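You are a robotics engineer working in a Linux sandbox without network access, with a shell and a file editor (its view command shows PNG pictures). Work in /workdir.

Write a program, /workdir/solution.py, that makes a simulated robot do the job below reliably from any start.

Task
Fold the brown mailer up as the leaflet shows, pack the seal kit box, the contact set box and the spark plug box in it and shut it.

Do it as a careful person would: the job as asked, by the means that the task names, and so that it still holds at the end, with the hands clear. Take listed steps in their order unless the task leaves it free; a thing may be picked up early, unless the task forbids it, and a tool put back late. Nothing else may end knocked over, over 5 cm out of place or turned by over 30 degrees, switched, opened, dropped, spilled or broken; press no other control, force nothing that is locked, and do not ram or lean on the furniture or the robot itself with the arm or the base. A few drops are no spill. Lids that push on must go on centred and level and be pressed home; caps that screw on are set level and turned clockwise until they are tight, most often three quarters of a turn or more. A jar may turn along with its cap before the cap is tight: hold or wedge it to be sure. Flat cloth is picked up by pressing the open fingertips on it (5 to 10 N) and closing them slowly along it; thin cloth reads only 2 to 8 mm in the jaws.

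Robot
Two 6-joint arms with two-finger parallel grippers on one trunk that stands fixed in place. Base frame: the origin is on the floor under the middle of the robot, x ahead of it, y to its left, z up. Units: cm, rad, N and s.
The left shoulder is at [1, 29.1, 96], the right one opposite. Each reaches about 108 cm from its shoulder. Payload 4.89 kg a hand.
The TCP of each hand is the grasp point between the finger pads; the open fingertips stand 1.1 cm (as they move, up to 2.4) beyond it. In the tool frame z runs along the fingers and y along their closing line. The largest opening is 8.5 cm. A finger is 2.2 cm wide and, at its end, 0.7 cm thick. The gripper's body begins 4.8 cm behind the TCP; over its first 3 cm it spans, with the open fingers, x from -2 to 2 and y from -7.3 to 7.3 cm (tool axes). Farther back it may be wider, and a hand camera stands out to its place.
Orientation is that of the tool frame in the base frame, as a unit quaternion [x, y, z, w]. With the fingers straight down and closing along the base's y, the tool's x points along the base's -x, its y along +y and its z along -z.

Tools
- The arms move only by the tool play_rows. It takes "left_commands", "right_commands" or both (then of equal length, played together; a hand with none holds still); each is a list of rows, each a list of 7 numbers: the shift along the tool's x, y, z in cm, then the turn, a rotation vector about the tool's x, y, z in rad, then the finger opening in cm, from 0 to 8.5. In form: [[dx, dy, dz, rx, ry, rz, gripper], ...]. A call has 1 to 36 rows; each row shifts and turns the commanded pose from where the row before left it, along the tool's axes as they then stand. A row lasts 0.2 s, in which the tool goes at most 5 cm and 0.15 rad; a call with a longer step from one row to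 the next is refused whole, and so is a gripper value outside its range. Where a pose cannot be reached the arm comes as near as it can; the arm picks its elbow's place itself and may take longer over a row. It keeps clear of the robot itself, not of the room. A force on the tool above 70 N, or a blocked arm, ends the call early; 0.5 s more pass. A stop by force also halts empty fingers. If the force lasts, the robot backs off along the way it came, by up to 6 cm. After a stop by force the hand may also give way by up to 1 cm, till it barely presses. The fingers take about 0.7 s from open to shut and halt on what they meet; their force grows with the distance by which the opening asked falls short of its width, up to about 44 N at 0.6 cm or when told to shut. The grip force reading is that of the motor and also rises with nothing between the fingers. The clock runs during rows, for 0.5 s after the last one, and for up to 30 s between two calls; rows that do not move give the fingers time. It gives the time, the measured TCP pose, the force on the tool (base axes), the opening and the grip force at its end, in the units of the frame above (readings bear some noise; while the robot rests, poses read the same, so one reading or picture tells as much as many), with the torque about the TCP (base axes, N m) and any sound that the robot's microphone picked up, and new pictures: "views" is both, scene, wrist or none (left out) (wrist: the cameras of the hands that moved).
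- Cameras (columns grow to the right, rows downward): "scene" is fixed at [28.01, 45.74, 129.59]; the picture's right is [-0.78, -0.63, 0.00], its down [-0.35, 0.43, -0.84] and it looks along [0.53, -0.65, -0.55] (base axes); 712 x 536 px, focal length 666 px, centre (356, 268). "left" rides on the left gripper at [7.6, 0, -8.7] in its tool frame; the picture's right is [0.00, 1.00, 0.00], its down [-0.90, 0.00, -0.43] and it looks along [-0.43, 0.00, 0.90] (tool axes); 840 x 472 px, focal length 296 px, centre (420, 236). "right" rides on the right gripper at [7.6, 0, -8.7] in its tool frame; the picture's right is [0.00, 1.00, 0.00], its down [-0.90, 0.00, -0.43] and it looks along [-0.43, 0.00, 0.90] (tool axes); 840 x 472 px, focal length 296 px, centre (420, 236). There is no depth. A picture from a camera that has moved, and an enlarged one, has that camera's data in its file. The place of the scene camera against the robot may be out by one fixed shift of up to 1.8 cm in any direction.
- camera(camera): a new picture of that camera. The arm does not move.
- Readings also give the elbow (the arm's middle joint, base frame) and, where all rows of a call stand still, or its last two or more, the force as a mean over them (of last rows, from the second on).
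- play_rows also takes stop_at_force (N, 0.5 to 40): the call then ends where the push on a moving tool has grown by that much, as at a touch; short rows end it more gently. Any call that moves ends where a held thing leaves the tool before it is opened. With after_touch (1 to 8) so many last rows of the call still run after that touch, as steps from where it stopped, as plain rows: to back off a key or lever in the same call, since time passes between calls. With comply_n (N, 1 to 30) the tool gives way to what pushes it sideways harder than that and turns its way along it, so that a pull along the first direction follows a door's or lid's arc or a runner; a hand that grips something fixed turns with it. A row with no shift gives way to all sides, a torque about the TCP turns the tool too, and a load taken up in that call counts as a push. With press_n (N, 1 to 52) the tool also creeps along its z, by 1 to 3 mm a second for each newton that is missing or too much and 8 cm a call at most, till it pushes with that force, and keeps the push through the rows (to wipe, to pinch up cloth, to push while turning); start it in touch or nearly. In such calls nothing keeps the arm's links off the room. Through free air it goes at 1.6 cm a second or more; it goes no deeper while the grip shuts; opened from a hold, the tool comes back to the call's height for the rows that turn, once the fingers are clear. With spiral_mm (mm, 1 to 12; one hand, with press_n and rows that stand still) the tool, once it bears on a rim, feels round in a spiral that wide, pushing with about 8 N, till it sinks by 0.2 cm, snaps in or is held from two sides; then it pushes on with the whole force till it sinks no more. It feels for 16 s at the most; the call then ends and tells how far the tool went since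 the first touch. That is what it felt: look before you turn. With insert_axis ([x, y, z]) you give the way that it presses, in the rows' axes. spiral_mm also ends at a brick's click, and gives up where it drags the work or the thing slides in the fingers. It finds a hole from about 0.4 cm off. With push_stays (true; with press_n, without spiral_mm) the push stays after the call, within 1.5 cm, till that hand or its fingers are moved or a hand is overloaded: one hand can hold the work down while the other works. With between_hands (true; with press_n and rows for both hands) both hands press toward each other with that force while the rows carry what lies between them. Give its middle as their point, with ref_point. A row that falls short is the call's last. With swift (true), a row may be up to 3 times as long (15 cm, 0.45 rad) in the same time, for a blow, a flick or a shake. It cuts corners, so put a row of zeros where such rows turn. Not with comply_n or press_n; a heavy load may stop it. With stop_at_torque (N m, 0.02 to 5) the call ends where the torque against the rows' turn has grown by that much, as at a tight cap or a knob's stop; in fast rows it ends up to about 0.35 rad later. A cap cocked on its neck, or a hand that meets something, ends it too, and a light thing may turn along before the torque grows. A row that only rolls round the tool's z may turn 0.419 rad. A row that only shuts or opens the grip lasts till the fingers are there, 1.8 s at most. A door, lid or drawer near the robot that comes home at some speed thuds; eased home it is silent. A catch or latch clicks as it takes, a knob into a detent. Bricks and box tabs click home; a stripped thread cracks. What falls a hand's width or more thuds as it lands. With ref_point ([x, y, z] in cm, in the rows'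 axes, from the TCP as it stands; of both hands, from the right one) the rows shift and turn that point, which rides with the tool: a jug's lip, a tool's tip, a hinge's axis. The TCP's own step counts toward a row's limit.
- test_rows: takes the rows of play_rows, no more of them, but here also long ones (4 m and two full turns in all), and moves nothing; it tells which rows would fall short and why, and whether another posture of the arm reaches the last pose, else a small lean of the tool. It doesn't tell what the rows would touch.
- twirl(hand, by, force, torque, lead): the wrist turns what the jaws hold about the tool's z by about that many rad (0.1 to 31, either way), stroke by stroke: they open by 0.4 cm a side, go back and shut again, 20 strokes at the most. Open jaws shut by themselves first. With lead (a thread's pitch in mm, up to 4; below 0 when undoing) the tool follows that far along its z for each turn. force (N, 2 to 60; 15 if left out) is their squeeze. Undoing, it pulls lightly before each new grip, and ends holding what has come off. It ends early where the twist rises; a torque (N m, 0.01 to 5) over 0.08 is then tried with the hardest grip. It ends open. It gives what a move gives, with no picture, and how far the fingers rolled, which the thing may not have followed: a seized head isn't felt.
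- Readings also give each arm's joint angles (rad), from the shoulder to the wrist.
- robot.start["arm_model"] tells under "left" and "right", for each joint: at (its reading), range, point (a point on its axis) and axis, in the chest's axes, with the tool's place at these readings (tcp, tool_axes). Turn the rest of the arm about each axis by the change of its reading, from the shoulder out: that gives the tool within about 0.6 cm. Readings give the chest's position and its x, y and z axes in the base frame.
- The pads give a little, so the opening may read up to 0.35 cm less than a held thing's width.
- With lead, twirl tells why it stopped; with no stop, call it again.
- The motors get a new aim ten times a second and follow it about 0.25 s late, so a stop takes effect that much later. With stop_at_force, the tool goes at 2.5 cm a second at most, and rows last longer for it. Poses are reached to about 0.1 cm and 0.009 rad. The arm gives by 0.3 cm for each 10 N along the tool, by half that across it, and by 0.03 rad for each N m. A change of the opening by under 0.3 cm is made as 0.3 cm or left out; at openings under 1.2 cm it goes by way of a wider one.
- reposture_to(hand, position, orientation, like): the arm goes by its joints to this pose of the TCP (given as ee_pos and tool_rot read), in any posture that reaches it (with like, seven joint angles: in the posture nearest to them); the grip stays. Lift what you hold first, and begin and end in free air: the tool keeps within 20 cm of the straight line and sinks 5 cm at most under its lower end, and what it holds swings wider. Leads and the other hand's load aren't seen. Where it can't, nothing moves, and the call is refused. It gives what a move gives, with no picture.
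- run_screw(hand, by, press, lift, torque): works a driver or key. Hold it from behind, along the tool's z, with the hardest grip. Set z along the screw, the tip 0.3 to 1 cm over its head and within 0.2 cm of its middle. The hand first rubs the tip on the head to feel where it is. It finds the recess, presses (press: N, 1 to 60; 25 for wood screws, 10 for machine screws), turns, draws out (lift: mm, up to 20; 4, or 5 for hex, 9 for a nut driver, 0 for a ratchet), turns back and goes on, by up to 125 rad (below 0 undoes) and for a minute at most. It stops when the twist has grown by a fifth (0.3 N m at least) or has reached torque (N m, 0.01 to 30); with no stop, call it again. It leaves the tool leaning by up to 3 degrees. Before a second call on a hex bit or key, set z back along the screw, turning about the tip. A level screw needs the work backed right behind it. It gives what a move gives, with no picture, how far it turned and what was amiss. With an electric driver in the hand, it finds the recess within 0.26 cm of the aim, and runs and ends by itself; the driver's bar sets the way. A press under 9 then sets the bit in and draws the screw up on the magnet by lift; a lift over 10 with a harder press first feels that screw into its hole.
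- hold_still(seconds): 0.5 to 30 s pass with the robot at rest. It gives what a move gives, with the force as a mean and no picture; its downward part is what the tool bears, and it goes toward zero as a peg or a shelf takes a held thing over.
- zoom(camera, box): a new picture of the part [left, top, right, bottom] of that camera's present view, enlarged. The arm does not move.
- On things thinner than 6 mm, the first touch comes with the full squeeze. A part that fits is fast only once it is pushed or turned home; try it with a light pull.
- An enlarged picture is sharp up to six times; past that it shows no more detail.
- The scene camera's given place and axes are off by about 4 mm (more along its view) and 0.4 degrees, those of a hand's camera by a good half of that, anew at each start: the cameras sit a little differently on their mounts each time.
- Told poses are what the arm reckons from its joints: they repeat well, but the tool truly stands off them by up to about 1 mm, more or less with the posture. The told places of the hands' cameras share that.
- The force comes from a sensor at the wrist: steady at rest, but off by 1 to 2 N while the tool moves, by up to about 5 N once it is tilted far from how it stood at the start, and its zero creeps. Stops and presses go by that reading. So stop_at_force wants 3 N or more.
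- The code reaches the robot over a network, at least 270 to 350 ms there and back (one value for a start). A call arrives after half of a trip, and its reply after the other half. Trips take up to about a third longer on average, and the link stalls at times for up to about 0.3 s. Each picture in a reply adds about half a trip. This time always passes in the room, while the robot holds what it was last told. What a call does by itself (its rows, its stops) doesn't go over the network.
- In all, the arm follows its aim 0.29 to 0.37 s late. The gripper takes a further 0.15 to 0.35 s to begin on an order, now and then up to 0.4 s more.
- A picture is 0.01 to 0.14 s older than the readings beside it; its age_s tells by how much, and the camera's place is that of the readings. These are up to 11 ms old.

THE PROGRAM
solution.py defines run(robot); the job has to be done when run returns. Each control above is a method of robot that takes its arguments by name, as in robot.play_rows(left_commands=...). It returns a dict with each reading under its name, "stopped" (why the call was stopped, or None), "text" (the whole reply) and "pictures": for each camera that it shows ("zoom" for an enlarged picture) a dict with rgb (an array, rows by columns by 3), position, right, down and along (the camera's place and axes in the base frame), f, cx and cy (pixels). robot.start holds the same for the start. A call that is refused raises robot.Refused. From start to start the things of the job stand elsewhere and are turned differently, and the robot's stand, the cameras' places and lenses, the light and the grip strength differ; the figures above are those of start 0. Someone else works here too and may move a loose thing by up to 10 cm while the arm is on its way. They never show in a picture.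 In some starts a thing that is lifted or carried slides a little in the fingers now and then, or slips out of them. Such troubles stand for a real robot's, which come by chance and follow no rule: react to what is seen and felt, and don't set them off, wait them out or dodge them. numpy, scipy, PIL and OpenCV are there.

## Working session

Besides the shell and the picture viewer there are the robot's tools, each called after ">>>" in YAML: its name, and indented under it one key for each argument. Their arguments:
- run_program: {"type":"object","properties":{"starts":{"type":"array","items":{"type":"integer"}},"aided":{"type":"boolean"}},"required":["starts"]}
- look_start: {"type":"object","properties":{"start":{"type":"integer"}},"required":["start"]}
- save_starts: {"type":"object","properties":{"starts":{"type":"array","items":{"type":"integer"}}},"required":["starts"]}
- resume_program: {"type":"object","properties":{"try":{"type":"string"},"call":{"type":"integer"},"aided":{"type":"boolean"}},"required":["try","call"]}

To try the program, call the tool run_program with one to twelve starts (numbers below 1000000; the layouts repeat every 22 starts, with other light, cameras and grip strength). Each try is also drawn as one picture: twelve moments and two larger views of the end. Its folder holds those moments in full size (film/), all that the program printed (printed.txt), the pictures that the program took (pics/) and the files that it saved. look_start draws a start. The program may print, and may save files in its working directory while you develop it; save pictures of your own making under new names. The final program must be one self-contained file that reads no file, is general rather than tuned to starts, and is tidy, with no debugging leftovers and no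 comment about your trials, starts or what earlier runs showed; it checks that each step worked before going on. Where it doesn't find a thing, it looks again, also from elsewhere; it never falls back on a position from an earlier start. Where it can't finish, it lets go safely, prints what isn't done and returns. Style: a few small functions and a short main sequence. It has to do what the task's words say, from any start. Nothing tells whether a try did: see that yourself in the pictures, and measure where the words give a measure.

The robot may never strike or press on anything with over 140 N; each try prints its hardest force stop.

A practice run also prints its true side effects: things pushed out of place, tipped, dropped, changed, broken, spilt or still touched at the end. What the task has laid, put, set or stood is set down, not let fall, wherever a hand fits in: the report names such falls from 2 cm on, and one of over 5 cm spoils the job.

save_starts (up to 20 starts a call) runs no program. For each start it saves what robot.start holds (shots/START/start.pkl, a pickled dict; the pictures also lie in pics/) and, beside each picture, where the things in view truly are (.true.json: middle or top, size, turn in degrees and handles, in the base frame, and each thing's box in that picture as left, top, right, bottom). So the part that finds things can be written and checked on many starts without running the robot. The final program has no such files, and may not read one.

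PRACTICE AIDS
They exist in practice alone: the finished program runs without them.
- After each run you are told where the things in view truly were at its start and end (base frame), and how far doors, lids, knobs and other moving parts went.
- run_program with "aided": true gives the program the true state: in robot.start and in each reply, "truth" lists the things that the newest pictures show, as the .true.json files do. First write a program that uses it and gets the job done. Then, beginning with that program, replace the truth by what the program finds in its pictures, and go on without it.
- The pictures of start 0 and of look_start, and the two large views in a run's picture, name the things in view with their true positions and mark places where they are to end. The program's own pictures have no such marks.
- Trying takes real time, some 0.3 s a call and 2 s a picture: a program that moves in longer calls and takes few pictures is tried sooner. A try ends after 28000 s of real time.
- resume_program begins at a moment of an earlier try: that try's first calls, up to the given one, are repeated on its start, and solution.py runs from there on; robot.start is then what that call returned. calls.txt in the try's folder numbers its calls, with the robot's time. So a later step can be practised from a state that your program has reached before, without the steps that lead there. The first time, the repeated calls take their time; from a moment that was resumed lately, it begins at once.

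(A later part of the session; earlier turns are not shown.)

```bash
cd /workdir; ls; ls dev dev/f; wc -l dev/f/*.py; cat dev/mkf.sh; ls runs | tail -8
```

```text
dev
pics
runs
shots
solution.py
start0
dev:
e1.py
e10.py
e11.py
e12.py
e13.py
e2.py
e3.py
e4.py
e5.py
e6.py
e7.py
e8.py
e9.py
f
fake.py
fk2.py
hand.py
lib0.py
lib1.py
mk.sh
mkf.sh
mont.py
ops.py
ops2.py
ops3.py
ops4.py
opt.py
rect.py
tops.py

dev/f:
a_model.py
b_arms.py
c_vision.py
d_fold.py
e_pack.py
f_lid.py
g_main.py
z_log.py
z_truth.py
  147 dev/f/a_model.py
   99 dev/f/b_arms.py
    9 dev/f/c_vision.py
  187 dev/f/d_fold.py
  234 dev/f/e_pack.py
   86 dev/f/f_lid.py
  100 dev/f/g_main.py
   62 dev/f/z_log.py
   40 dev/f/z_truth.py
  964 total
#!/bin/sh
cd /workdir/dev/f; cat a_model.py b_arms.py c_vision.py d_fold.py e_pack.py f_lid.py g_main.py "$@" > /workdir/solution.py
024_start45
025_start45
026_start45
027_start45
028_start45
029_start45
030_start13
030_start20
```

```bash
cd /workdir/dev/f; cat a_model.py b_arms.py c_vision.py
```

```text
"""Fold the mailer blank up, pack the three small boxes in it and shut it.

Lengths are in cm and angles in degrees. Most moves are given in the mailer's frame: its origin is on the table
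under the middle of the mailer's base, u runs toward the lid, v to the left and z up. Folded card springs back, so
every crease is folded well past the angle at which it is to stay.
"""
from collections import namedtuple

import cv2
import numpy as np
from scipy.optimize import minimize
from scipy.spatial.transform import Rotation

HANDS = {"left": 1, "right": -1}
TABLE = 74.0        # height of the table top, as a first guess: the hands feel for it
BOARD = 0.3         # thickness of the card


class Trouble(Exception):
    """A step has gone wrong and has to be looked at again."""


# ---------------------------------------------------------------- geometry

def vec(*numbers):
    return np.array(numbers, float)


def sin(angle):
    return np.sin(np.radians(angle))


def cos(angle):
    return np.cos(np.radians(angle))


def wrap(angle, period=360):
    return (angle + period / 2) % period - period / 2


def blend(x, xs, *columns):
    """Each column of values, interpolated at x."""
    return [float(np.interp(x, xs, column)) for column in columns]


def turn(axis, angle):
    return cv2.Rodrigues(vec(*axis) * np.radians(angle))[0]


def yawed(angle):
    return turn((0, 0, 1), angle)


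def panels():
    """The blank's panels: name -> (parent, point on the crease, way out from the crease, outline when flat)."""
    def both(half):
        return half + [(u, -v) for u, v in reversed(half)]

    table = {"base": (None, None, None, both([(-5.65, 9.82), (5.65, 9.82)])),
             "front": ("base", (-5.65, 0), (-1, 0), both([(-11.4, 9.5), (-5.65, 9.5)])),
             "back": ("base", (5.65, 0), (1, 0), both([(5.65, 9.5), (11.4, 9.5)])),
             "lid": ("back", (11.4, 0), (1, 0), both([(11.4, 8.7), (22.4, 8.7)])),
             "tuck": ("lid", (22.4, 0), (1, 0), both([(22.4, 8.3), (25.6, 8.3), (27, 7.6), (27.6, 6.2)]))}
    ear = [(5.9, 9.5), (5.9, 14.75), (9.7, 14.75), (11.1, 12.2), (11.1, 9.5)]
    wing = [(11.65, 8.7), (12.3, 10.3), (13.6, 11.8), (15.4, 12.9), (17.5, 13.3), (20.2, 13), (21.7, 8.7)]
    for side, end in ((1, ""), (-1, "_r")):
        for name, parent, outline in (("front_ear", "front", [(-u, v) for u, v in ear]),
                                      ("back_ear", "back", ear),
                                      ("wing", "lid", wing),
                                      ("outer", "base", [(-5.8, 9.82), (5.8, 9.82), (5.8, 15.65), (-5.8, 15.65)]),
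                                      ("top", "outer" + end, [(-5.6, 15.65), (5.6, 15.65), (5.6, 16.3), (-5.6, 16.3)]),
                                      ("inner", "top" + end, [(-5.4, 16.3), (5.4, 16.3), (5.1, 21.95), (-5.1, 21.95)])):
            table[name + end] = (parent, (0, side * outline[0][1]), (0, side), [(u, side * v) for u, v in outline])
    return table


PANELS = panels()


def panel_pose(name, folds):
    """Rotation and shift that take a panel's middle plane from the flat blank to its place at these fold angles."""
    parent, crease, out, _ = PANELS[name]
    if parent is None:
        return np.eye(3), vec(0, 0, BOARD / 2)
    rot, shift = panel_pose(parent, folds)
    fold, crease = turn((out[1], -out[0], 0), folds.get(name, 0)), vec(*crease, 0)
    return rot @ fold, shift + rot @ (crease - fold @ crease)


def outside(name, u, v, **folds):
    """The place of a point on a panel's outer face, and the panel's axes (the third one points inward)."""
    rot, shift = panel_pose(name, folds)
    return rot @ vec(u, v, -BOARD / 2) + shift, rot


def sided(name, side):
    return name if side > 0 else name + "_r"


# ---------------------------------------------------------------- waypoints

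Way = namedtuple("Way", "tcp rot grip rows")
TIP = np.array([(x, y * half, z) for x in (-1.07, 1.07) for y in (-1, 1) for half, z in ((0.42, 0), (0.7, -0.4))])
FLANK = (-1.07, 0, 0)       # the edge of the shut fingertips on the side away from the camera


def tool(lean_u=0, lean_v=0, spin=0):
    """Fingers down, the hand leaning toward +u and +v. At spin 0 the jaws shut along v, the camera on the -u side."""
    return turn((-lean_v, lean_u, 0), 1) @ yawed(spin) @ np.diag([-1.0, 1, -1])


def finger_length(grip):
    """How far the fingertips stand beyond the TCP at this opening."""
    return float(np.interp(grip, [0, 2, 4.5, 6.5, 8.5], [2.36, 2.39, 2.16, 1.75, 1.08]))


def at(point, rot, grip=0, rows=1, spot=(0, 0, 0)):
    """The middle of the fingertips, or a spot given from there in the tool's axes, at this point."""
    return Way(vec(*point) - rot @ (vec(*spot) + vec(0, 0, finger_length(grip))), rot, grip, rows)


def against(point, normal, rot, gap=0, rows=1):
    """The shut fingertips just touching the plane that has this point and normal."""
    return at(point + normal * (gap - (TIP @ rot.T @ normal).min()), rot, rows=rows)


def onto(u, v, z, rot, rows=1):
    """The lowest corner of the shut fingertips at this height."""
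    return against(vec(u, v, z), vec(0, 0, 1), rot, rows=rows)


def touch(name, u, v, rot, gap=0, rows=1, **folds):
    """The shut fingertips on the outer face of a panel."""
    point, axes = outside(name, u, v, **folds)
    return against(point, -axes[:, 2], rot, gap, rows)


def press(u, v, rot, depth=1.2, height=BOARD):
    """Come down on the card and hold it: the arm gives, so that 1.2 cm too deep is about 20 N."""
    return [onto(u, v, height + 0.8, rot), onto(u, v, height, rot, 2), onto(u - 0.12 * depth, v, height - depth, rot, 2)]


def mirrored(ways):
    flip = np.diag([1.0, -1, 1])
    return [way._replace(tcp=flip @ way.tcp, rot=flip @ way.rot @ flip) for way in ways]


# ---------------------------------------------------------------- the arms

ROOM = vec(0, 0, 0)


class Arms:
    """Plays waypoints on both arms. A frame is (x, y, yaw) on the table; the default one is the mailer's."""

    def __init__(self, robot):
        self.robot, self.reply = robot, robot.start
        self.frame = vec(0, 0, 0)
        self.table = {hand: TABLE for hand in HANDS}
        self.aim = {hand: self.reading(hand) for hand in HANDS}
        self.grip = {hand: float(np.clip(self.width(hand), 0, 8.5)) for hand in HANDS}
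        self.clicks = 0

    def reading(self, hand):
        return vec(*self.reply[hand + "_ee_pos"]), Rotation.from_quat(self.reply[hand + "_tool_rot"]).as_matrix()

    def width(self, hand):
        return self.reply[hand + "_gripper_width"]

    def holds(self, hand):
        return self.width(hand) > max(1.5, self.grip[hand] + 0.05) and self.reply[hand + "_gripper_force"] > 1.5

    def force(self, hand):
        return yawed(-self.frame[2]) @ vec(*self.reply[hand + "_wrist_force"])

    def catch_up(self):
        """Where a free hand rests away from its aim, as after a stop, take its reading as the aim."""
        for hand, (place, rot) in self.aim.items():
            seen_place, seen_rot = self.reading(hand)
            moved = np.linalg.norm(seen_place - place) > 0.13
            turned = Rotation.from_matrix(rot.T @ seen_rot).magnitude() > 0.015
            self.aim[hand] = (seen_place if moved else place, seen_rot if turned else rot)

    def rows(self, hand, ways, frame, step, swing):
        """The rows that lead from the hand's aim through these waypoints."""
        origin, axes = vec(frame[0], frame[1], self.table[hand]), yawed(frame[2])
        (place, rot), rows = self.aim[hand], []
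        for way in ways:
            shift = origin + axes @ way.tcp - place
            twist = Rotation.from_matrix(rot.T @ axes @ way.rot).as_rotvec()
            count = int(max(way.rows, np.ceil(max(np.linalg.norm(shift) / step, np.linalg.norm(twist) / swing) - 1e-6)))
            for _ in range(count):
                rows.append([float(x) for x in (*(rot.T @ shift / count), *(twist / count), way.grip)])
                rot = rot @ Rotation.from_rotvec(twist / count).as_matrix()
            place = place + shift
        self.aim[hand], self.grip[hand] = (place, rot), float(ways[-1].grip)
        return rows

    def play(self, ways, frame=None, step=4.0, swing=0.14, feel=None):
        """Play {hand: waypoints}, at most step cm and swing rad a row. With feel (N), tell whether it met something."""
        frame = self.frame if frame is None else frame
        rows = {hand: self.rows(hand, path, frame, step, swing) for hand, path in ways.items() if path}
        count = max(len(part) for part in rows.values())
        for hand, part in rows.items():
            part += [[0.0] * 6 + [self.grip[hand]]] * (count - len(part))
        for first in range(0, count, 36):
            call = {hand + "_commands": part[first:first + 36] for hand, part in rows.items()}
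            if feel:
                call["stop_at_force"] = feel
            self.reply = self.robot.play_rows(views="none", **call)
            self.clicks += sum(line.count("click") for line in self.reply["text"].splitlines() if "heard" in line)
            stopped = self.reply["stopped"]
            if stopped:
                self.catch_up()
                if feel and "force" in stopped:
                    return True
                raise Trouble(stopped)
        for hand in rows:
            if np.linalg.norm(self.reading(hand)[0] - self.aim[hand][0]) > 2.5:
                self.aim[hand] = self.reading(hand)
                raise Trouble(f"the {hand} hand fell short of its aim")
        return False

    def move(self, lead=(), aide=(), side=1, **options):
        """Waypoints for the left hand (lead) and the right one (aide); on side -1, their mirror image."""
        ways = {"left": lead, "right": aide} if side > 0 else {"left": mirrored(aide), "right": mirrored(lead)}
        return self.play(ways, **options)

    def both(self, ways, **options):
        return self.move(ways, mirrored(ways), **options)

    def let_go(self):
        """Ease any grip, then draw both hands back along their fingers and up, clear of the card."""
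        ways = {}
        for hand in HANDS:
            place, rot = self.aim[hand]
            grip = min(self.width(hand) + 1.5, 8.5) if self.width(hand) > 0.2 else 0
            ways[hand] = Way(place - vec(0, 0, self.table[hand]), rot, grip, 2)
        self.play({hand: [way] for hand, way in ways.items()}, ROOM)
        for hand, way in ways.items():
            back = way.tcp - way.rot[:, 2] * np.clip(22 - way.tcp[2], 0, 9)
            ways[hand] = [way._replace(tcp=back, rows=4), way._replace(tcp=vec(*back[:2], max(back[2], 26)))]
        self.play(ways, ROOM)



# ---------------------------------------------------------------- seeing

# name: (size, hue range, where it is set down in the mailer, where it is pushed to)
BOXES = {"seal kit box": ((6.0, 4.5, 1.8), (40, 85), -2.4, -5.15),
         "contact set box": ((5.8, 4.0, 1.8), (98, 125), 2.6, 5.4),
         "spark plug box": ((8.8, 2.4, 2.2), (17, 32), 0.25, 0.25)}
Box = namedtuple("Box", "pose size floor")
```

```bash
cd /workdir/dev/f; cat d_fold.py e_pack.py
```

```text
# ---------------------------------------------------------------- folding

HOLDER = tool(0, -22, 90)
HOLD = (0, -3.3)
OVER_HOLD = at((0, -4, 10), HOLDER)
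ASIDE = at((-8, 24, 16), tool())


def start_walls(job):
    """Break the creases of the back and the front wall, so that both stand up a little and can be got at.

    With the back wall held down, the front edge is lifted by friction till the base stands upright. When the base is
    pressed down again, the front wall comes to rest on the waiting finger.
    """
    arms, v = job.arms, 2
    holder, presser, pusher, bender = tool(18, -25, 90), tool(10, -30), tool(-40), tool(-42, 15)

    def edge(angle, radius, lean):
        return at((5.65 - radius * cos(angle), v, radius * sin(angle)), tool(-lean), spot=FLANK)

    def under(angle, radius=15.8, rows=1):
        return touch_raised(angle, radius, v, pusher, rows)

    def base(angle):
        return onto(5.65 - 4.15 * cos(angle), 1, 4.15 * sin(angle) + BOARD, presser)

    def front(angle, radius=4.8):
        return touch("front", -5.65 - radius, 3, bender, front=angle)

    job.approach([at((-12.2, v, 8), tool(), spot=FLANK)], [at((8, -12, 16), tool(9, -15, 45)), onto(10.1, v, 5, holder)])
    arms.move([at((-12.2, v, 1), tool(), spot=FLANK), at((-12.2, v, -0.12), tool(), rows=4, spot=FLANK)],
              press(10.1, v, holder, 1.5))
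    arms.move([at((-11.1, v, -0.12), tool(), spot=FLANK)], step=0.25)
    arms.move([edge(2, 16.72, 0), edge(5, 16.68, 5), edge(10, 16.62, 15), edge(15, 16.55, 28), edge(20, 16.5, 40)],
              step=0.5, swing=0.06)
    arms.move([under(25, 17), under(32, 16.3), under(40, 16)] + [under(a) for a in (50, 62, 74, 84, 90)]
              + [under(90, rows=2)], step=2)
    arms.move([under(70), under(50), under(30), onto(-10, 3, 0.4, tool(-42, 12))], step=3)
    arms.move(aide=[onto(10.1, v, 2, holder), onto(8, 1, 7, tool(18, -28, 45)), onto(4.5, 1, 6, presser), base(55)], step=2)
    arms.move(aide=[base(40), base(25), base(10), onto(1.35, 1, -1.2, presser, 4)], step=0.6)
    arms.move([front(30, 5.3), front(45, 5.1), front(60, 4.9), front(75), front(85)], step=0.7)
    arms.move([front(65), front(38, 5.3), at((-14, 8, 8), bender), ASIDE], step=3)
    arms.move(aide=[onto(1.5, 1, 1.5, presser, 2), onto(0.5, -3, 12, presser)])


def touch_raised(angle, radius, v, rot, rows):
    """The fingertips under the base, where that has been raised by this angle about the back wall's crease."""
    normal = vec(-sin(angle), 0, -cos(angle))
    point = vec(5.65 - radius * cos(angle), v, BOARD / 2 + radius * sin(angle)) + normal * BOARD / 2
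    return against(point, normal, rot, rows=rows)


def fold_back_wall(job):
    """Raise the lid by its wing, slide down it to the back wall and fold that nearly flat on the base."""
    arms = job.arms
    holder, lifter, upper, lower = tool(-36, -24, 10), tool(0, 35, -158), tool(14, 18, -158), tool(8, 20, -158)

    def wing(angle, behind=0):
        return at(vec(5.65 + 15.1 * cos(angle) + behind, 11.3, 15.1 * sin(angle)) + lifter[:, 2] * 2.6, lifter, spot=FLANK)

    def back(angle, radius=4.5, v=1.5, rot=lower):
        return touch("back", 5.65 + radius, v, rot, back=angle)

    job.approach([at((10, 24, 22), tool(0, 20, -120)), at((22.5, 19, 17), lifter)], [onto(-2.4, -4.5, 9, holder)])
    arms.move([wing(18, 1.2)], press(-2.4, -3.5, holder, 1.5))
    arms.move([wing(a) for a in (22, 30, 40, 50, 60, 72, 85)]
              + [back(98, 12.5, 9.3, lifter), back(108, 11.5, 7.5, tool(8, 30, -158)), back(112, 9, 4, upper),
                 back(113, rot=upper), back(121, rot=upper)], step=1.2)
    arms.move([back(a) for a in (135, 150, 160, 172)] + [back(172)._replace(rows=3)], step=0.45)
    arms.move([back(150), back(130, rot=upper), at((7, 1.5, 4.8), upper), at((13, 6, 4), tool(8, 35, -158))], step=1.5)
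    arms.move([at((15, 18, 6), tool(8, 35, -158)), at((12, 28, 14), tool(0, 10, -100)), ASIDE])
    arms.move(aide=[onto(-2.4, -3.5, 1.5, holder, 2), onto(-3.5, -6, 12, holder)])


def fold_front_wall(job):
    """Fold the front wall nearly flat on the base."""
    arms, holder, v = job.arms, tool(-8, -30), 3

    def hand(angle):
        return tool(*blend(angle, [50, 122, 165], [-42, -30, -22], [18, 24, 24]))

    def front(angle, rows=1):
        return touch("front", -10.25, v, hand(angle), rows=rows, front=angle)

    job.approach([at((-14, v + 3, 8), hand(0))], [onto(1.5, -3.5, 10, holder)])
    arms.move([at((-12.8, v, 1.8), hand(0)), front(38)], press(2.6, -1.5, holder, 1.6))
    arms.move([front(a) for a in range(60, 151, 15)], step=0.7)
    arms.move([front(160), front(172), front(172, 3)], step=0.5)
    arms.move([front(a) for a in (150, 130, 110, 90, 70)] + [at((-13, 8, 10), hand(70))], step=2)
    arms.move([ASIDE], [onto(2.6, -1.5, 1.5, holder, 2), onto(0.5, -4, 12, holder)])


def fold_ears(job, side):
    """Fold the back ear and the front ear of one side in against their walls."""
    arms, stages = job.arms, [-30, 30, 90, 135, 175]
    leans = {"back": ([0, -5, -15, -22, -22], [48, 45, 35, 22, 15], [-10, 0, 0, 0, 0]),
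             "front": ([-15, -10, 0, 8, 12], [10, 20, 30, 22, 15])}

    def hand(wall, angle):
        return tool(*blend(angle, stages, *leans[wall]))

    def ear(wall, angle, radius=3.7, height=2.2, gap=0):
        give, = blend(angle, [-35, 20, 90, 160], [0, 5, 0, -12])
        u = (5.65 + height) * (1 if wall == "back" else -1)
        return touch(wall + "_ear", u, 9.5 + radius, hand(wall, angle), gap, **{wall: 85 + give, wall + "_ear": angle})

    sweep = range(-10, 171, 15)
    job.approach([at((4, 26, 12), hand("back", 0))], [OVER_HOLD], side)
    arms.move([at((12, 20, 4), hand("back", 0)), ear("back", -52, 4.7, 1.6, 0.3)], press(*HOLD, HOLDER), side)
    arms.move([ear("back", -30, 4.4, 1.8)] + [ear("back", a) for a in sweep], side=side, step=1.2)
    arms.move([ear("back", 150), at((1, 4.5, 3), hand("back", 170)), at((0, 5, 9), hand("back", 170)),
               at((-10, 12, 9), hand("front", -50)), ear("front", -55, 4.2, gap=0.3)], side=side, step=2.5)
    arms.move([ear("front", -30, 4.2)] + [ear("front", a) for a in sweep], side=side, step=1.2)
    arms.move([ear("front", 150), at((-1, 4.5, 3), hand("front", 170)), at((-1, 5, 10), hand("front", 170))],
              side=side, step=3)
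    arms.move([ASIDE], [onto(*HOLD, 1.5, HOLDER, 2), OVER_HOLD], side)


def straighten_walls(arms, side):
    """Nudge the front and the back wall upright, so that the ears lie where the side wall rolls over them."""
    fore, hind = tool(-15, 10), tool(5, 65)

    def front(angle, rows=1):
        return touch("front", -10.2, 6, fore, rows=rows, front=angle)

    def wing(angle, v=11.9, rows=1):
        return touch("wing", 16.5, v, hind, rows=rows, back=angle, lid=-16)

    arms.move([at((-12, 12, 8), fore), front(55), front(75), front(92), front(92, 2), front(70), at((-11, 14, 9), fore),
               at((5, 22, 10), tool(0, 45)), wing(50, 17), wing(50), wing(65), wing(80), wing(94), wing(94, rows=2),
               wing(80), wing(80, 17), at((5, 23, 10), tool(0, 30, -45))], side=side, step=3)


def lift_side(arms, side):
    """Lift the flat side flap's edge by friction, and lean the finger till it gets underneath."""
    upright = tool(0, 0, -90)

    def edge(bend, lean=0, deep=0.42, up=0):
        return at(outside("inner", 0, 21.95 - deep, top=bend / 2, inner=bend / 2)[0], tool(0, lean, -90), spot=(-1.07, 0, -up))

    arms.move([at((0, 25, 8), upright), at((0, 23, 1), upright, spot=FLANK),
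               at((0, 23, -0.12), upright, rows=4, spot=FLANK)], side=side)
    arms.move([at((0, 21.55, -0.12), upright, spot=FLANK)], side=side, step=0.25)
    arms.move([edge(4), edge(12, 8, 0.25, 0.7), edge(16, 20, 0.25, 0.7), edge(20, 32, 0.25, 0.7), edge(23, 42, 0.25, 0.7)],
              side=side, step=0.5, swing=0.09)


def roll_side(job, side):
    """Raise an outer side wall, roll the inner wall down over the ears and pinch the two together."""
    arms, hand = job.arms, "left" if side > 0 else "right"

    def under(angle, radius, lean=42):
        return at((0, 9.82 + radius * cos(angle), radius * sin(angle)), tool(0, lean, -90), spot=FLANK)

    def inner(outer, bend, rot, radius):
        return touch("inner", 0, 16.3 + radius, rot, outer=outer, top=max(bend - 14, bend / 2), inner=min(14, bend / 2))

    def jaws(v, grip, z, rows=2):
        return at((0, v + grip / 2, z), tool(), grip, rows)

    job.approach([at((-8, 20, 12), tool())], [OVER_HOLD], side)
    arms.move(aide=press(*HOLD, HOLDER), side=side)
    if job.folds[sided("outer", -side)] < 45:
        straighten_walls(arms, side)
    if job.folds[sided("outer", side)] < 20:
        lift_side(arms, side)
        arms.move([under(13, 9.8), under(22, 8.5), under(36, 8.3), under(50, 8.3, 38)], side=side, step=1)
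    else:
        arms.move([at((0, 27, 10), tool(0, 42, -90)), under(4, 14), under(10, 6), under(30, 5.3)], side=side, step=2.5)
    arms.move([inner(65, 15, tool(0, 30, -80), 2.2), inner(88, 15, tool(0, 25, -55), 2.2),
               inner(90, 40, tool(0, 15, -25), 2.3), inner(90, 65, tool(0, 5), 2.6), inner(90, 82, tool(), 3.1)],
              side=side, step=1.2)
    arms.move([jaws(6.3, grip, 6.9) for grip in (1.5, 3, 4.3, 5.5, 5.5)], side=side)
    arms.move([jaws(6.3, 5.5, 5)], side=side, step=0.6)
    arms.move([jaws(6.3, 4.8, 4.4), jaws(6.3, 4.1, 3.8), jaws(6.8, 3.6, 3), jaws(7.7, 3.6, 2.9, 3)], side=side)
    arms.move([jaws(8.15, 2.7, 2.9), jaws(8.6, 1.8, 2.9)], side=side)
    arms.move([jaws(9.5, 0, 2.9)], side=side)
    height = 2.9
    if arms.width(hand) > 1.2:      # the tabs have caught on the floor
        height = 3.6
        arms.move([jaws(9.5, 0, height, 4)], side=side)
    arms.move([jaws(8.2, 2.6, height, 3)], side=side)
    arms.move([jaws(8.2, 2.6, 10), at((0, 13, 11), tool(0, 15))], side=side)
    arms.move(press(0, 9.4, tool(0, 15), 1.1, 6.2), side=side)
    arms.move([onto(0, 9.4, 8, tool(0, 15), 2), ASIDE], [onto(*HOLD, 1.5, HOLDER, 2), OVER_HOLD], side)


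# ---------------------------------------------------------------- the small boxes

SHOULDER = {"left": vec(6, 42), "right": vec(6, -42)}
REACH = 88.5        # how far from the shoulder an upright hand works with ease
SQUEEZE = 0.25      # how far the jaws are told to shut past a carton's width
FOREARM = 26.6      # from the wrist to the fingertips


def distance(hand, point):
    return float(np.linalg.norm(point[:2] - SHOULDER[hand]))


def nearest_hand(point):
    return min(HANDS, key=lambda hand: distance(hand, point))


def grip_plan(box, hand):
    """How to take a box: its width across the jaws, the hand's heading and its leans along and across the box."""
    out = box.pose[:2] - SHOULDER[hand]
    bearing = np.degrees(np.arctan2(out[1], out[0]))
    need = np.degrees(np.arcsin(np.clip((distance(hand, box.pose) - REACH) / FOREARM, 0, 1)))
    plans = []
    for width, yaw in ((box.size[1], box.pose[2]), (box.size[0], box.pose[2] + 90)):
        skew = wrap(yaw - bearing, 180)
        across = np.clip(need * sin(skew), -7, 7)
        along = (need - across * sin(skew)) / max(cos(skew), 0.2)
        if width < 6.5:
            plans.append((max(along, 30), width, bearing + skew, min(along, 36), across))
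    return min(plans)[1:]


def pick(job, name):
    """Grip a box and lift it off. Returns the hand, its hold in the box's frame and the box as it lies across the jaws."""
    arms, box = job.arms, job.find(name)
    hand = nearest_hand(box.pose)
    for _ in range(4):
        width, heading, along, across = grip_plan(box, hand)
        frame, opening = vec(*box.pose[:2], heading), min(width + 2.4, 8.5)
        hold = at((0, 0, box.floor + 0.55 + 1.07 * sin(along)), tool(-along, across), width - SQUEEZE, 2)
        arms.play({hand: [raised(hold, 13, opening), raised(hold, 9, opening)]}, frame)
        planned, box = box, job.find(name, hand)
        if np.linalg.norm(box.pose[:2] - planned.pose[:2]) < 1.5 and box.size == planned.size:
            break
    width, heading, along, across = grip_plan(box, hand)
    frame = vec(*box.pose[:2], heading)
    hold = hold._replace(tcp=at((0, 0, box.floor + 0.55 + 1.07 * sin(along)), tool(-along, across), width).tcp,
                         rot=tool(-along, across), grip=width - SQUEEZE)
    arms.play({hand: [raised(hold, 3.5, opening)]}, frame)
    job.expect(not arms.play({hand: [raised(hold, 0, opening)]}, frame, feel=8), f"a finger met the {name}")
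    arms.play({hand: [hold]}, frame)
    job.expect(arms.holds(hand), f"the {name} is not between the jaws")
    arms.play({hand: [raised(hold, 3.5)]}, frame, step=2)
    return hand, at((0, 0, 0.55 + 1.07 * sin(along)), tool(-along), width - SQUEEZE), box


def raised(way, height, grip=None, u=0, v=0):
    return way._replace(tcp=way.tcp + vec(u, v, height), grip=way.grip if grip is None else grip)


def set_down(arms, hand, hold, frame, play):
    """Lower a held box till it stands, and open the jaws by so much."""
    arms.play({hand: [raised(hold, 1.2)._replace(rows=3)]}, frame, step=3)
    arms.play({hand: [raised(hold, -0.3)]}, frame, step=0.3, feel=4)
    place, rot = arms.aim[hand]
    here = Way(place - vec(0, 0, arms.table[hand]), rot, min(hold.grip + SQUEEZE + play, 8.5), 2)
    arms.play({hand: [here]}, ROOM)
    arms.play({hand: [raised(here, 3.2)._replace(rows=3)]}, ROOM)


def outline(box, margin=0.0):
    """Points round a box's foot, in the room."""
    half = np.array(box.size[:2]) / 2 + margin
    points = np.array([(a * half[0], b * half[1]) for a in (-1, 0, 1) for b in (-1, 0, 1)])
    return to_room(box.pose, points)


def to_room(frame, points):
    return np.asarray(points, float) @ yawed(frame[2])[:2, :2].T + frame[:2]


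def to_frame(frame, points):
    return (np.asarray(points, float) - frame[:2]) @ yawed(frame[2])[:2, :2]


def in_the_way(points, start, goal):
    """Whether any of these points is where the blank passes from start to goal, or where the hands work there."""
    u, v = to_frame(goal, points).T
    if np.any((np.abs(u) < 5) & (np.abs(v) < 41) | (u < 14) & (np.abs(v) < 25)):
        return True
    for frame in route(start, goal):
        u, v = to_frame(frame, points).T
        if np.any((np.abs(u) < 7.5) & (np.abs(v) < 24) | (u > -14) & (u < 29.5) & (np.abs(v) < np.where(u < 11, 19, 15))):
            return True
    return False


def free_spot(job, name, hand, goal):
    """The nearest place in easy reach where a box is out of the way and the open hand has room round it."""
    box, others = job.boxes[name], [b.pose[:2] for other, b in job.boxes.items() if other != name]
    spots = [vec(x, y, 0) for x in np.arange(job.edge + 8, 93, 1.5) for y in np.arange(-46, 46.1, 1.5)]
    ring = np.c_[cos(np.arange(12) * 30), sin(np.arange(12) * 30)]
    for spot in sorted(spots, key=lambda spot: np.linalg.norm(spot[:2] - box.pose[:2])):
        if (distance(hand, spot) < REACH - 2 and nearest_hand(spot) == hand
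                and all(np.linalg.norm(spot[:2] - other) > 10 for other in others)
                and not in_the_way(to_room(spot, ring * (max(box.size) / 2 + 1.5)), job.arms.frame, goal)
                and job.bare(to_room(spot, np.r_[ring * 3, ring * 6.5]))):
            return spot
    raise Trouble(f"no free place for the {name}")


def put_aside(job, name, goal):
    """Set a box down where it is in easy reach and out of the way."""
    box = job.find(name)
    spot = free_spot(job, name, nearest_hand(box.pose), goal)
    hand, hold, box = pick(job, name)
    job.arms.play({hand: [raised(hold, 3.5)]}, spot, step=3)
    set_down(job.arms, hand, hold, spot, 1.6)
    job.boxes[name] = box._replace(pose=spot)


def too_far(box):
    return distance(nearest_hand(box.pose), box.pose) > REACH + 2.5


def pack(job, name):
    """Set a box down in the mailer, where the hand has room, and push it over to its place."""
    arms, (_, _, put, final) = job.arms, BOXES[name]
    if too_far(job.find(name)):
        put_aside(job, name, arms.frame)
        job.look()
    hand, hold, box = pick(job, name)
    hold = raised(hold, BOARD, u=0.4, v=put)
    clear = 12.5 + hold.grip / 2 + 3
    start = to_frame(arms.frame, box.pose[:2])
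    if abs(start[1]) > clear:
        arms.play({hand: [raised(hold, 3.5, u=start[0] / 3, v=np.sign(start[1]) * clear - put)]}, step=3)
    place, rot = arms.aim[hand]
    arms.play({hand: [Way(vec(*place[:2], hold.tcp[2] + 7), rot, hold.grip, 2)]}, ROOM, step=3)
    for _ in range(3):
        arms.play({hand: [raised(hold, 7)]}, step=3)
        if job.in_place([hand]):
            break
        job.look()
    set_down(arms, hand, hold, arms.frame, 0.6)
    if final != put:
        push, half = np.sign(final - put), hold.grip / 2
        first, last = put - push * (half + 1.7), final - push * (half + 0.9)
        arms.play({hand: [at((0.4, first, 4), tool(), rows=6), at((0.4, first, 0.9), tool(), rows=3),
                          at((0.4, last, 0.9), tool(), rows=6), at((0.4, last - push, 1.5), tool(), rows=2)]})
    arms.play({hand: [at((0, put / 2, 10), tool(), arms.grip[hand]), at((-1, 0, 15), tool(), 6)]})
    job.find(name, hand)


# ---------------------------------------------------------------- laying the blank out

PIVOT = vec(4, 0)       # the point about which the blank sweeps the smallest circle
BACK_NOOK, FRONT_NOOK, TUCK_NOOK = (5.8, 14.75), (-5.8, 14.75), (22.4, 8.3)


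def route(start, goal, count=12):
    """The blank's poses on its way: first it is shifted, then it is turned."""
    first, last = to_room(start, PIVOT), to_room(goal, PIVOT)
    stations = [(first + (last - first) * part, start[2]) for part in np.linspace(0, 1, 5)]
    stations += [(last, yaw) for yaw in np.linspace(start[2], goal[2], count + 1)[1:]]
    return [vec(*(pivot - to_room(vec(0, 0, yaw), PIVOT)), yaw) for pivot, yaw in stations]


def work_place(job):
    """Where the blank is to lie: square to the robot, where both arms can lean their hands all round it."""
    x = max(62, job.edge + 8.4)
    if 10.2 < x - job.edge < 14:       # keep the lifting finger off the table's very edge
        x = job.edge + (10.2 if x - job.edge < 12 else 14)

    def bother(goal):
        crowd = sum(in_the_way(outline(box), job.arms.frame, goal) for box in job.boxes.values())
        return crowd, abs(goal[1] - job.arms.frame[1])

    return min((vec(x, y, 0) for y in (-4, -2, 0, 2, 4)), key=bother)


def nook_plan(job, goal):
    """Two opposite inner corners of the outline by which the fingertips can take the blank toward the goal."""
    start, plans = job.arms.frame, []
    for limit in (60, 40, 25):
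        yaw = start[2] - np.clip(wrap(start[2]), -limit, limit)
        frames = route(start, vec(*(to_room(goal, PIVOT) - to_room(vec(0, 0, yaw), PIVOT)), yaw), 6)
        for corner in (BACK_NOOK, TUCK_NOOK):
            for side in (1, -1):
                nooks = [vec(*corner) * (1, side), vec(*FRONT_NOOK) * (1, -side)]
                nooks.sort(key=lambda nook: -to_room(start, nook)[1])
                left, right = (np.array([to_room(frame, nook) for frame in frames]) for nook in nooks)
                reach = max(distance(hand, p) for hand, path in zip(HANDS, (left, right)) for p in path)
                slack = min((left - right)[:, 1].min() - 14, REACH + 1 - reach,
                            min(left[:, 0].min(), right[:, 0].min()) - job.edge - 2.5)
                plans.append((slack > 0, limit if slack > 0 else 0, corner == BACK_NOOK and slack > 0, slack, nooks, frames))
    return max(plans, key=lambda plan: plan[:4])[4:]


def slide_blank(job, goal):
    """Stand a fingertip in each of two inner corners of the blank and slide it over the table."""
    arms = job.arms
    nooks, frames = nook_plan(job, goal)
    # The fingertips' narrow sides are square and their backs are bevelled; a bevel that turns the card rides up on it.
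    square_to_u = (frames[-1][2] - frames[0][2]) * nooks[0].prod() >= 0
    spin, half = (0, vec(1.07, 0.62)) if square_to_u else (90, vec(0.62, 1.07))
    spin -= 180 * np.round((spin + (frames[0][2] + frames[-1][2]) / 2) / 180)

    def pin(nook, frame, play=0.12, z=-0.03, rows=1):
        spot = to_room(frame, nook + np.sign(nook) * (half + play))
        return at((*spot, z), tool(0, 0, frame[2] + spin), rows=rows)

    def pins(*stations):
        return {hand: [pin(nook, *station) for station in stations] for hand, nook in zip(HANDS, nooks)}

    arms.play(pins((frames[0], 1.3, 12), (frames[0], 1.3, 5)), ROOM)
    job.expect(job.in_place(HANDS), "the mailer has been moved")
    arms.play(pins((frames[0], 1.3, 0.8), (frames[0], 1.3, -0.03, 3), (frames[0], 0.12, -0.03, 4)), ROOM)
    arms.play(pins(*[(frame,) for frame in frames[1:]]), ROOM, step=1.2, swing=0.06)
    arms.play(pins((frames[-1], 0.7, 0.05, 2), (frames[-1], 0.9, 10)), ROOM)
    arms.frame = frames[-1]


def feel_table(job):
    """Touch the blank with each hand, to learn the table's height as that hand reckons it."""
    arms, middle = job.arms, to_room(job.arms.frame, PIVOT - (3, 0))
    frame = vec(*middle, 0)
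    arms.both([at((0, 13, 10), tool())], frame=frame)
    for hand, side in HANDS.items():
        arms.play({hand: [at((0, 6 * side, 2.5), tool())]}, frame)
        job.expect(arms.play({hand: [at((0, 6 * side, -3), tool())]}, frame, step=0.25, feel=4), "no table under the hand")
        arms.table[hand] = arms.reading(hand)[0][2] - finger_length(0) - BOARD
        arms.play({hand: [at((0, 6 * side, 3), tool(), rows=2), at((0, 13 * side, 10), tool())]}, frame)
```

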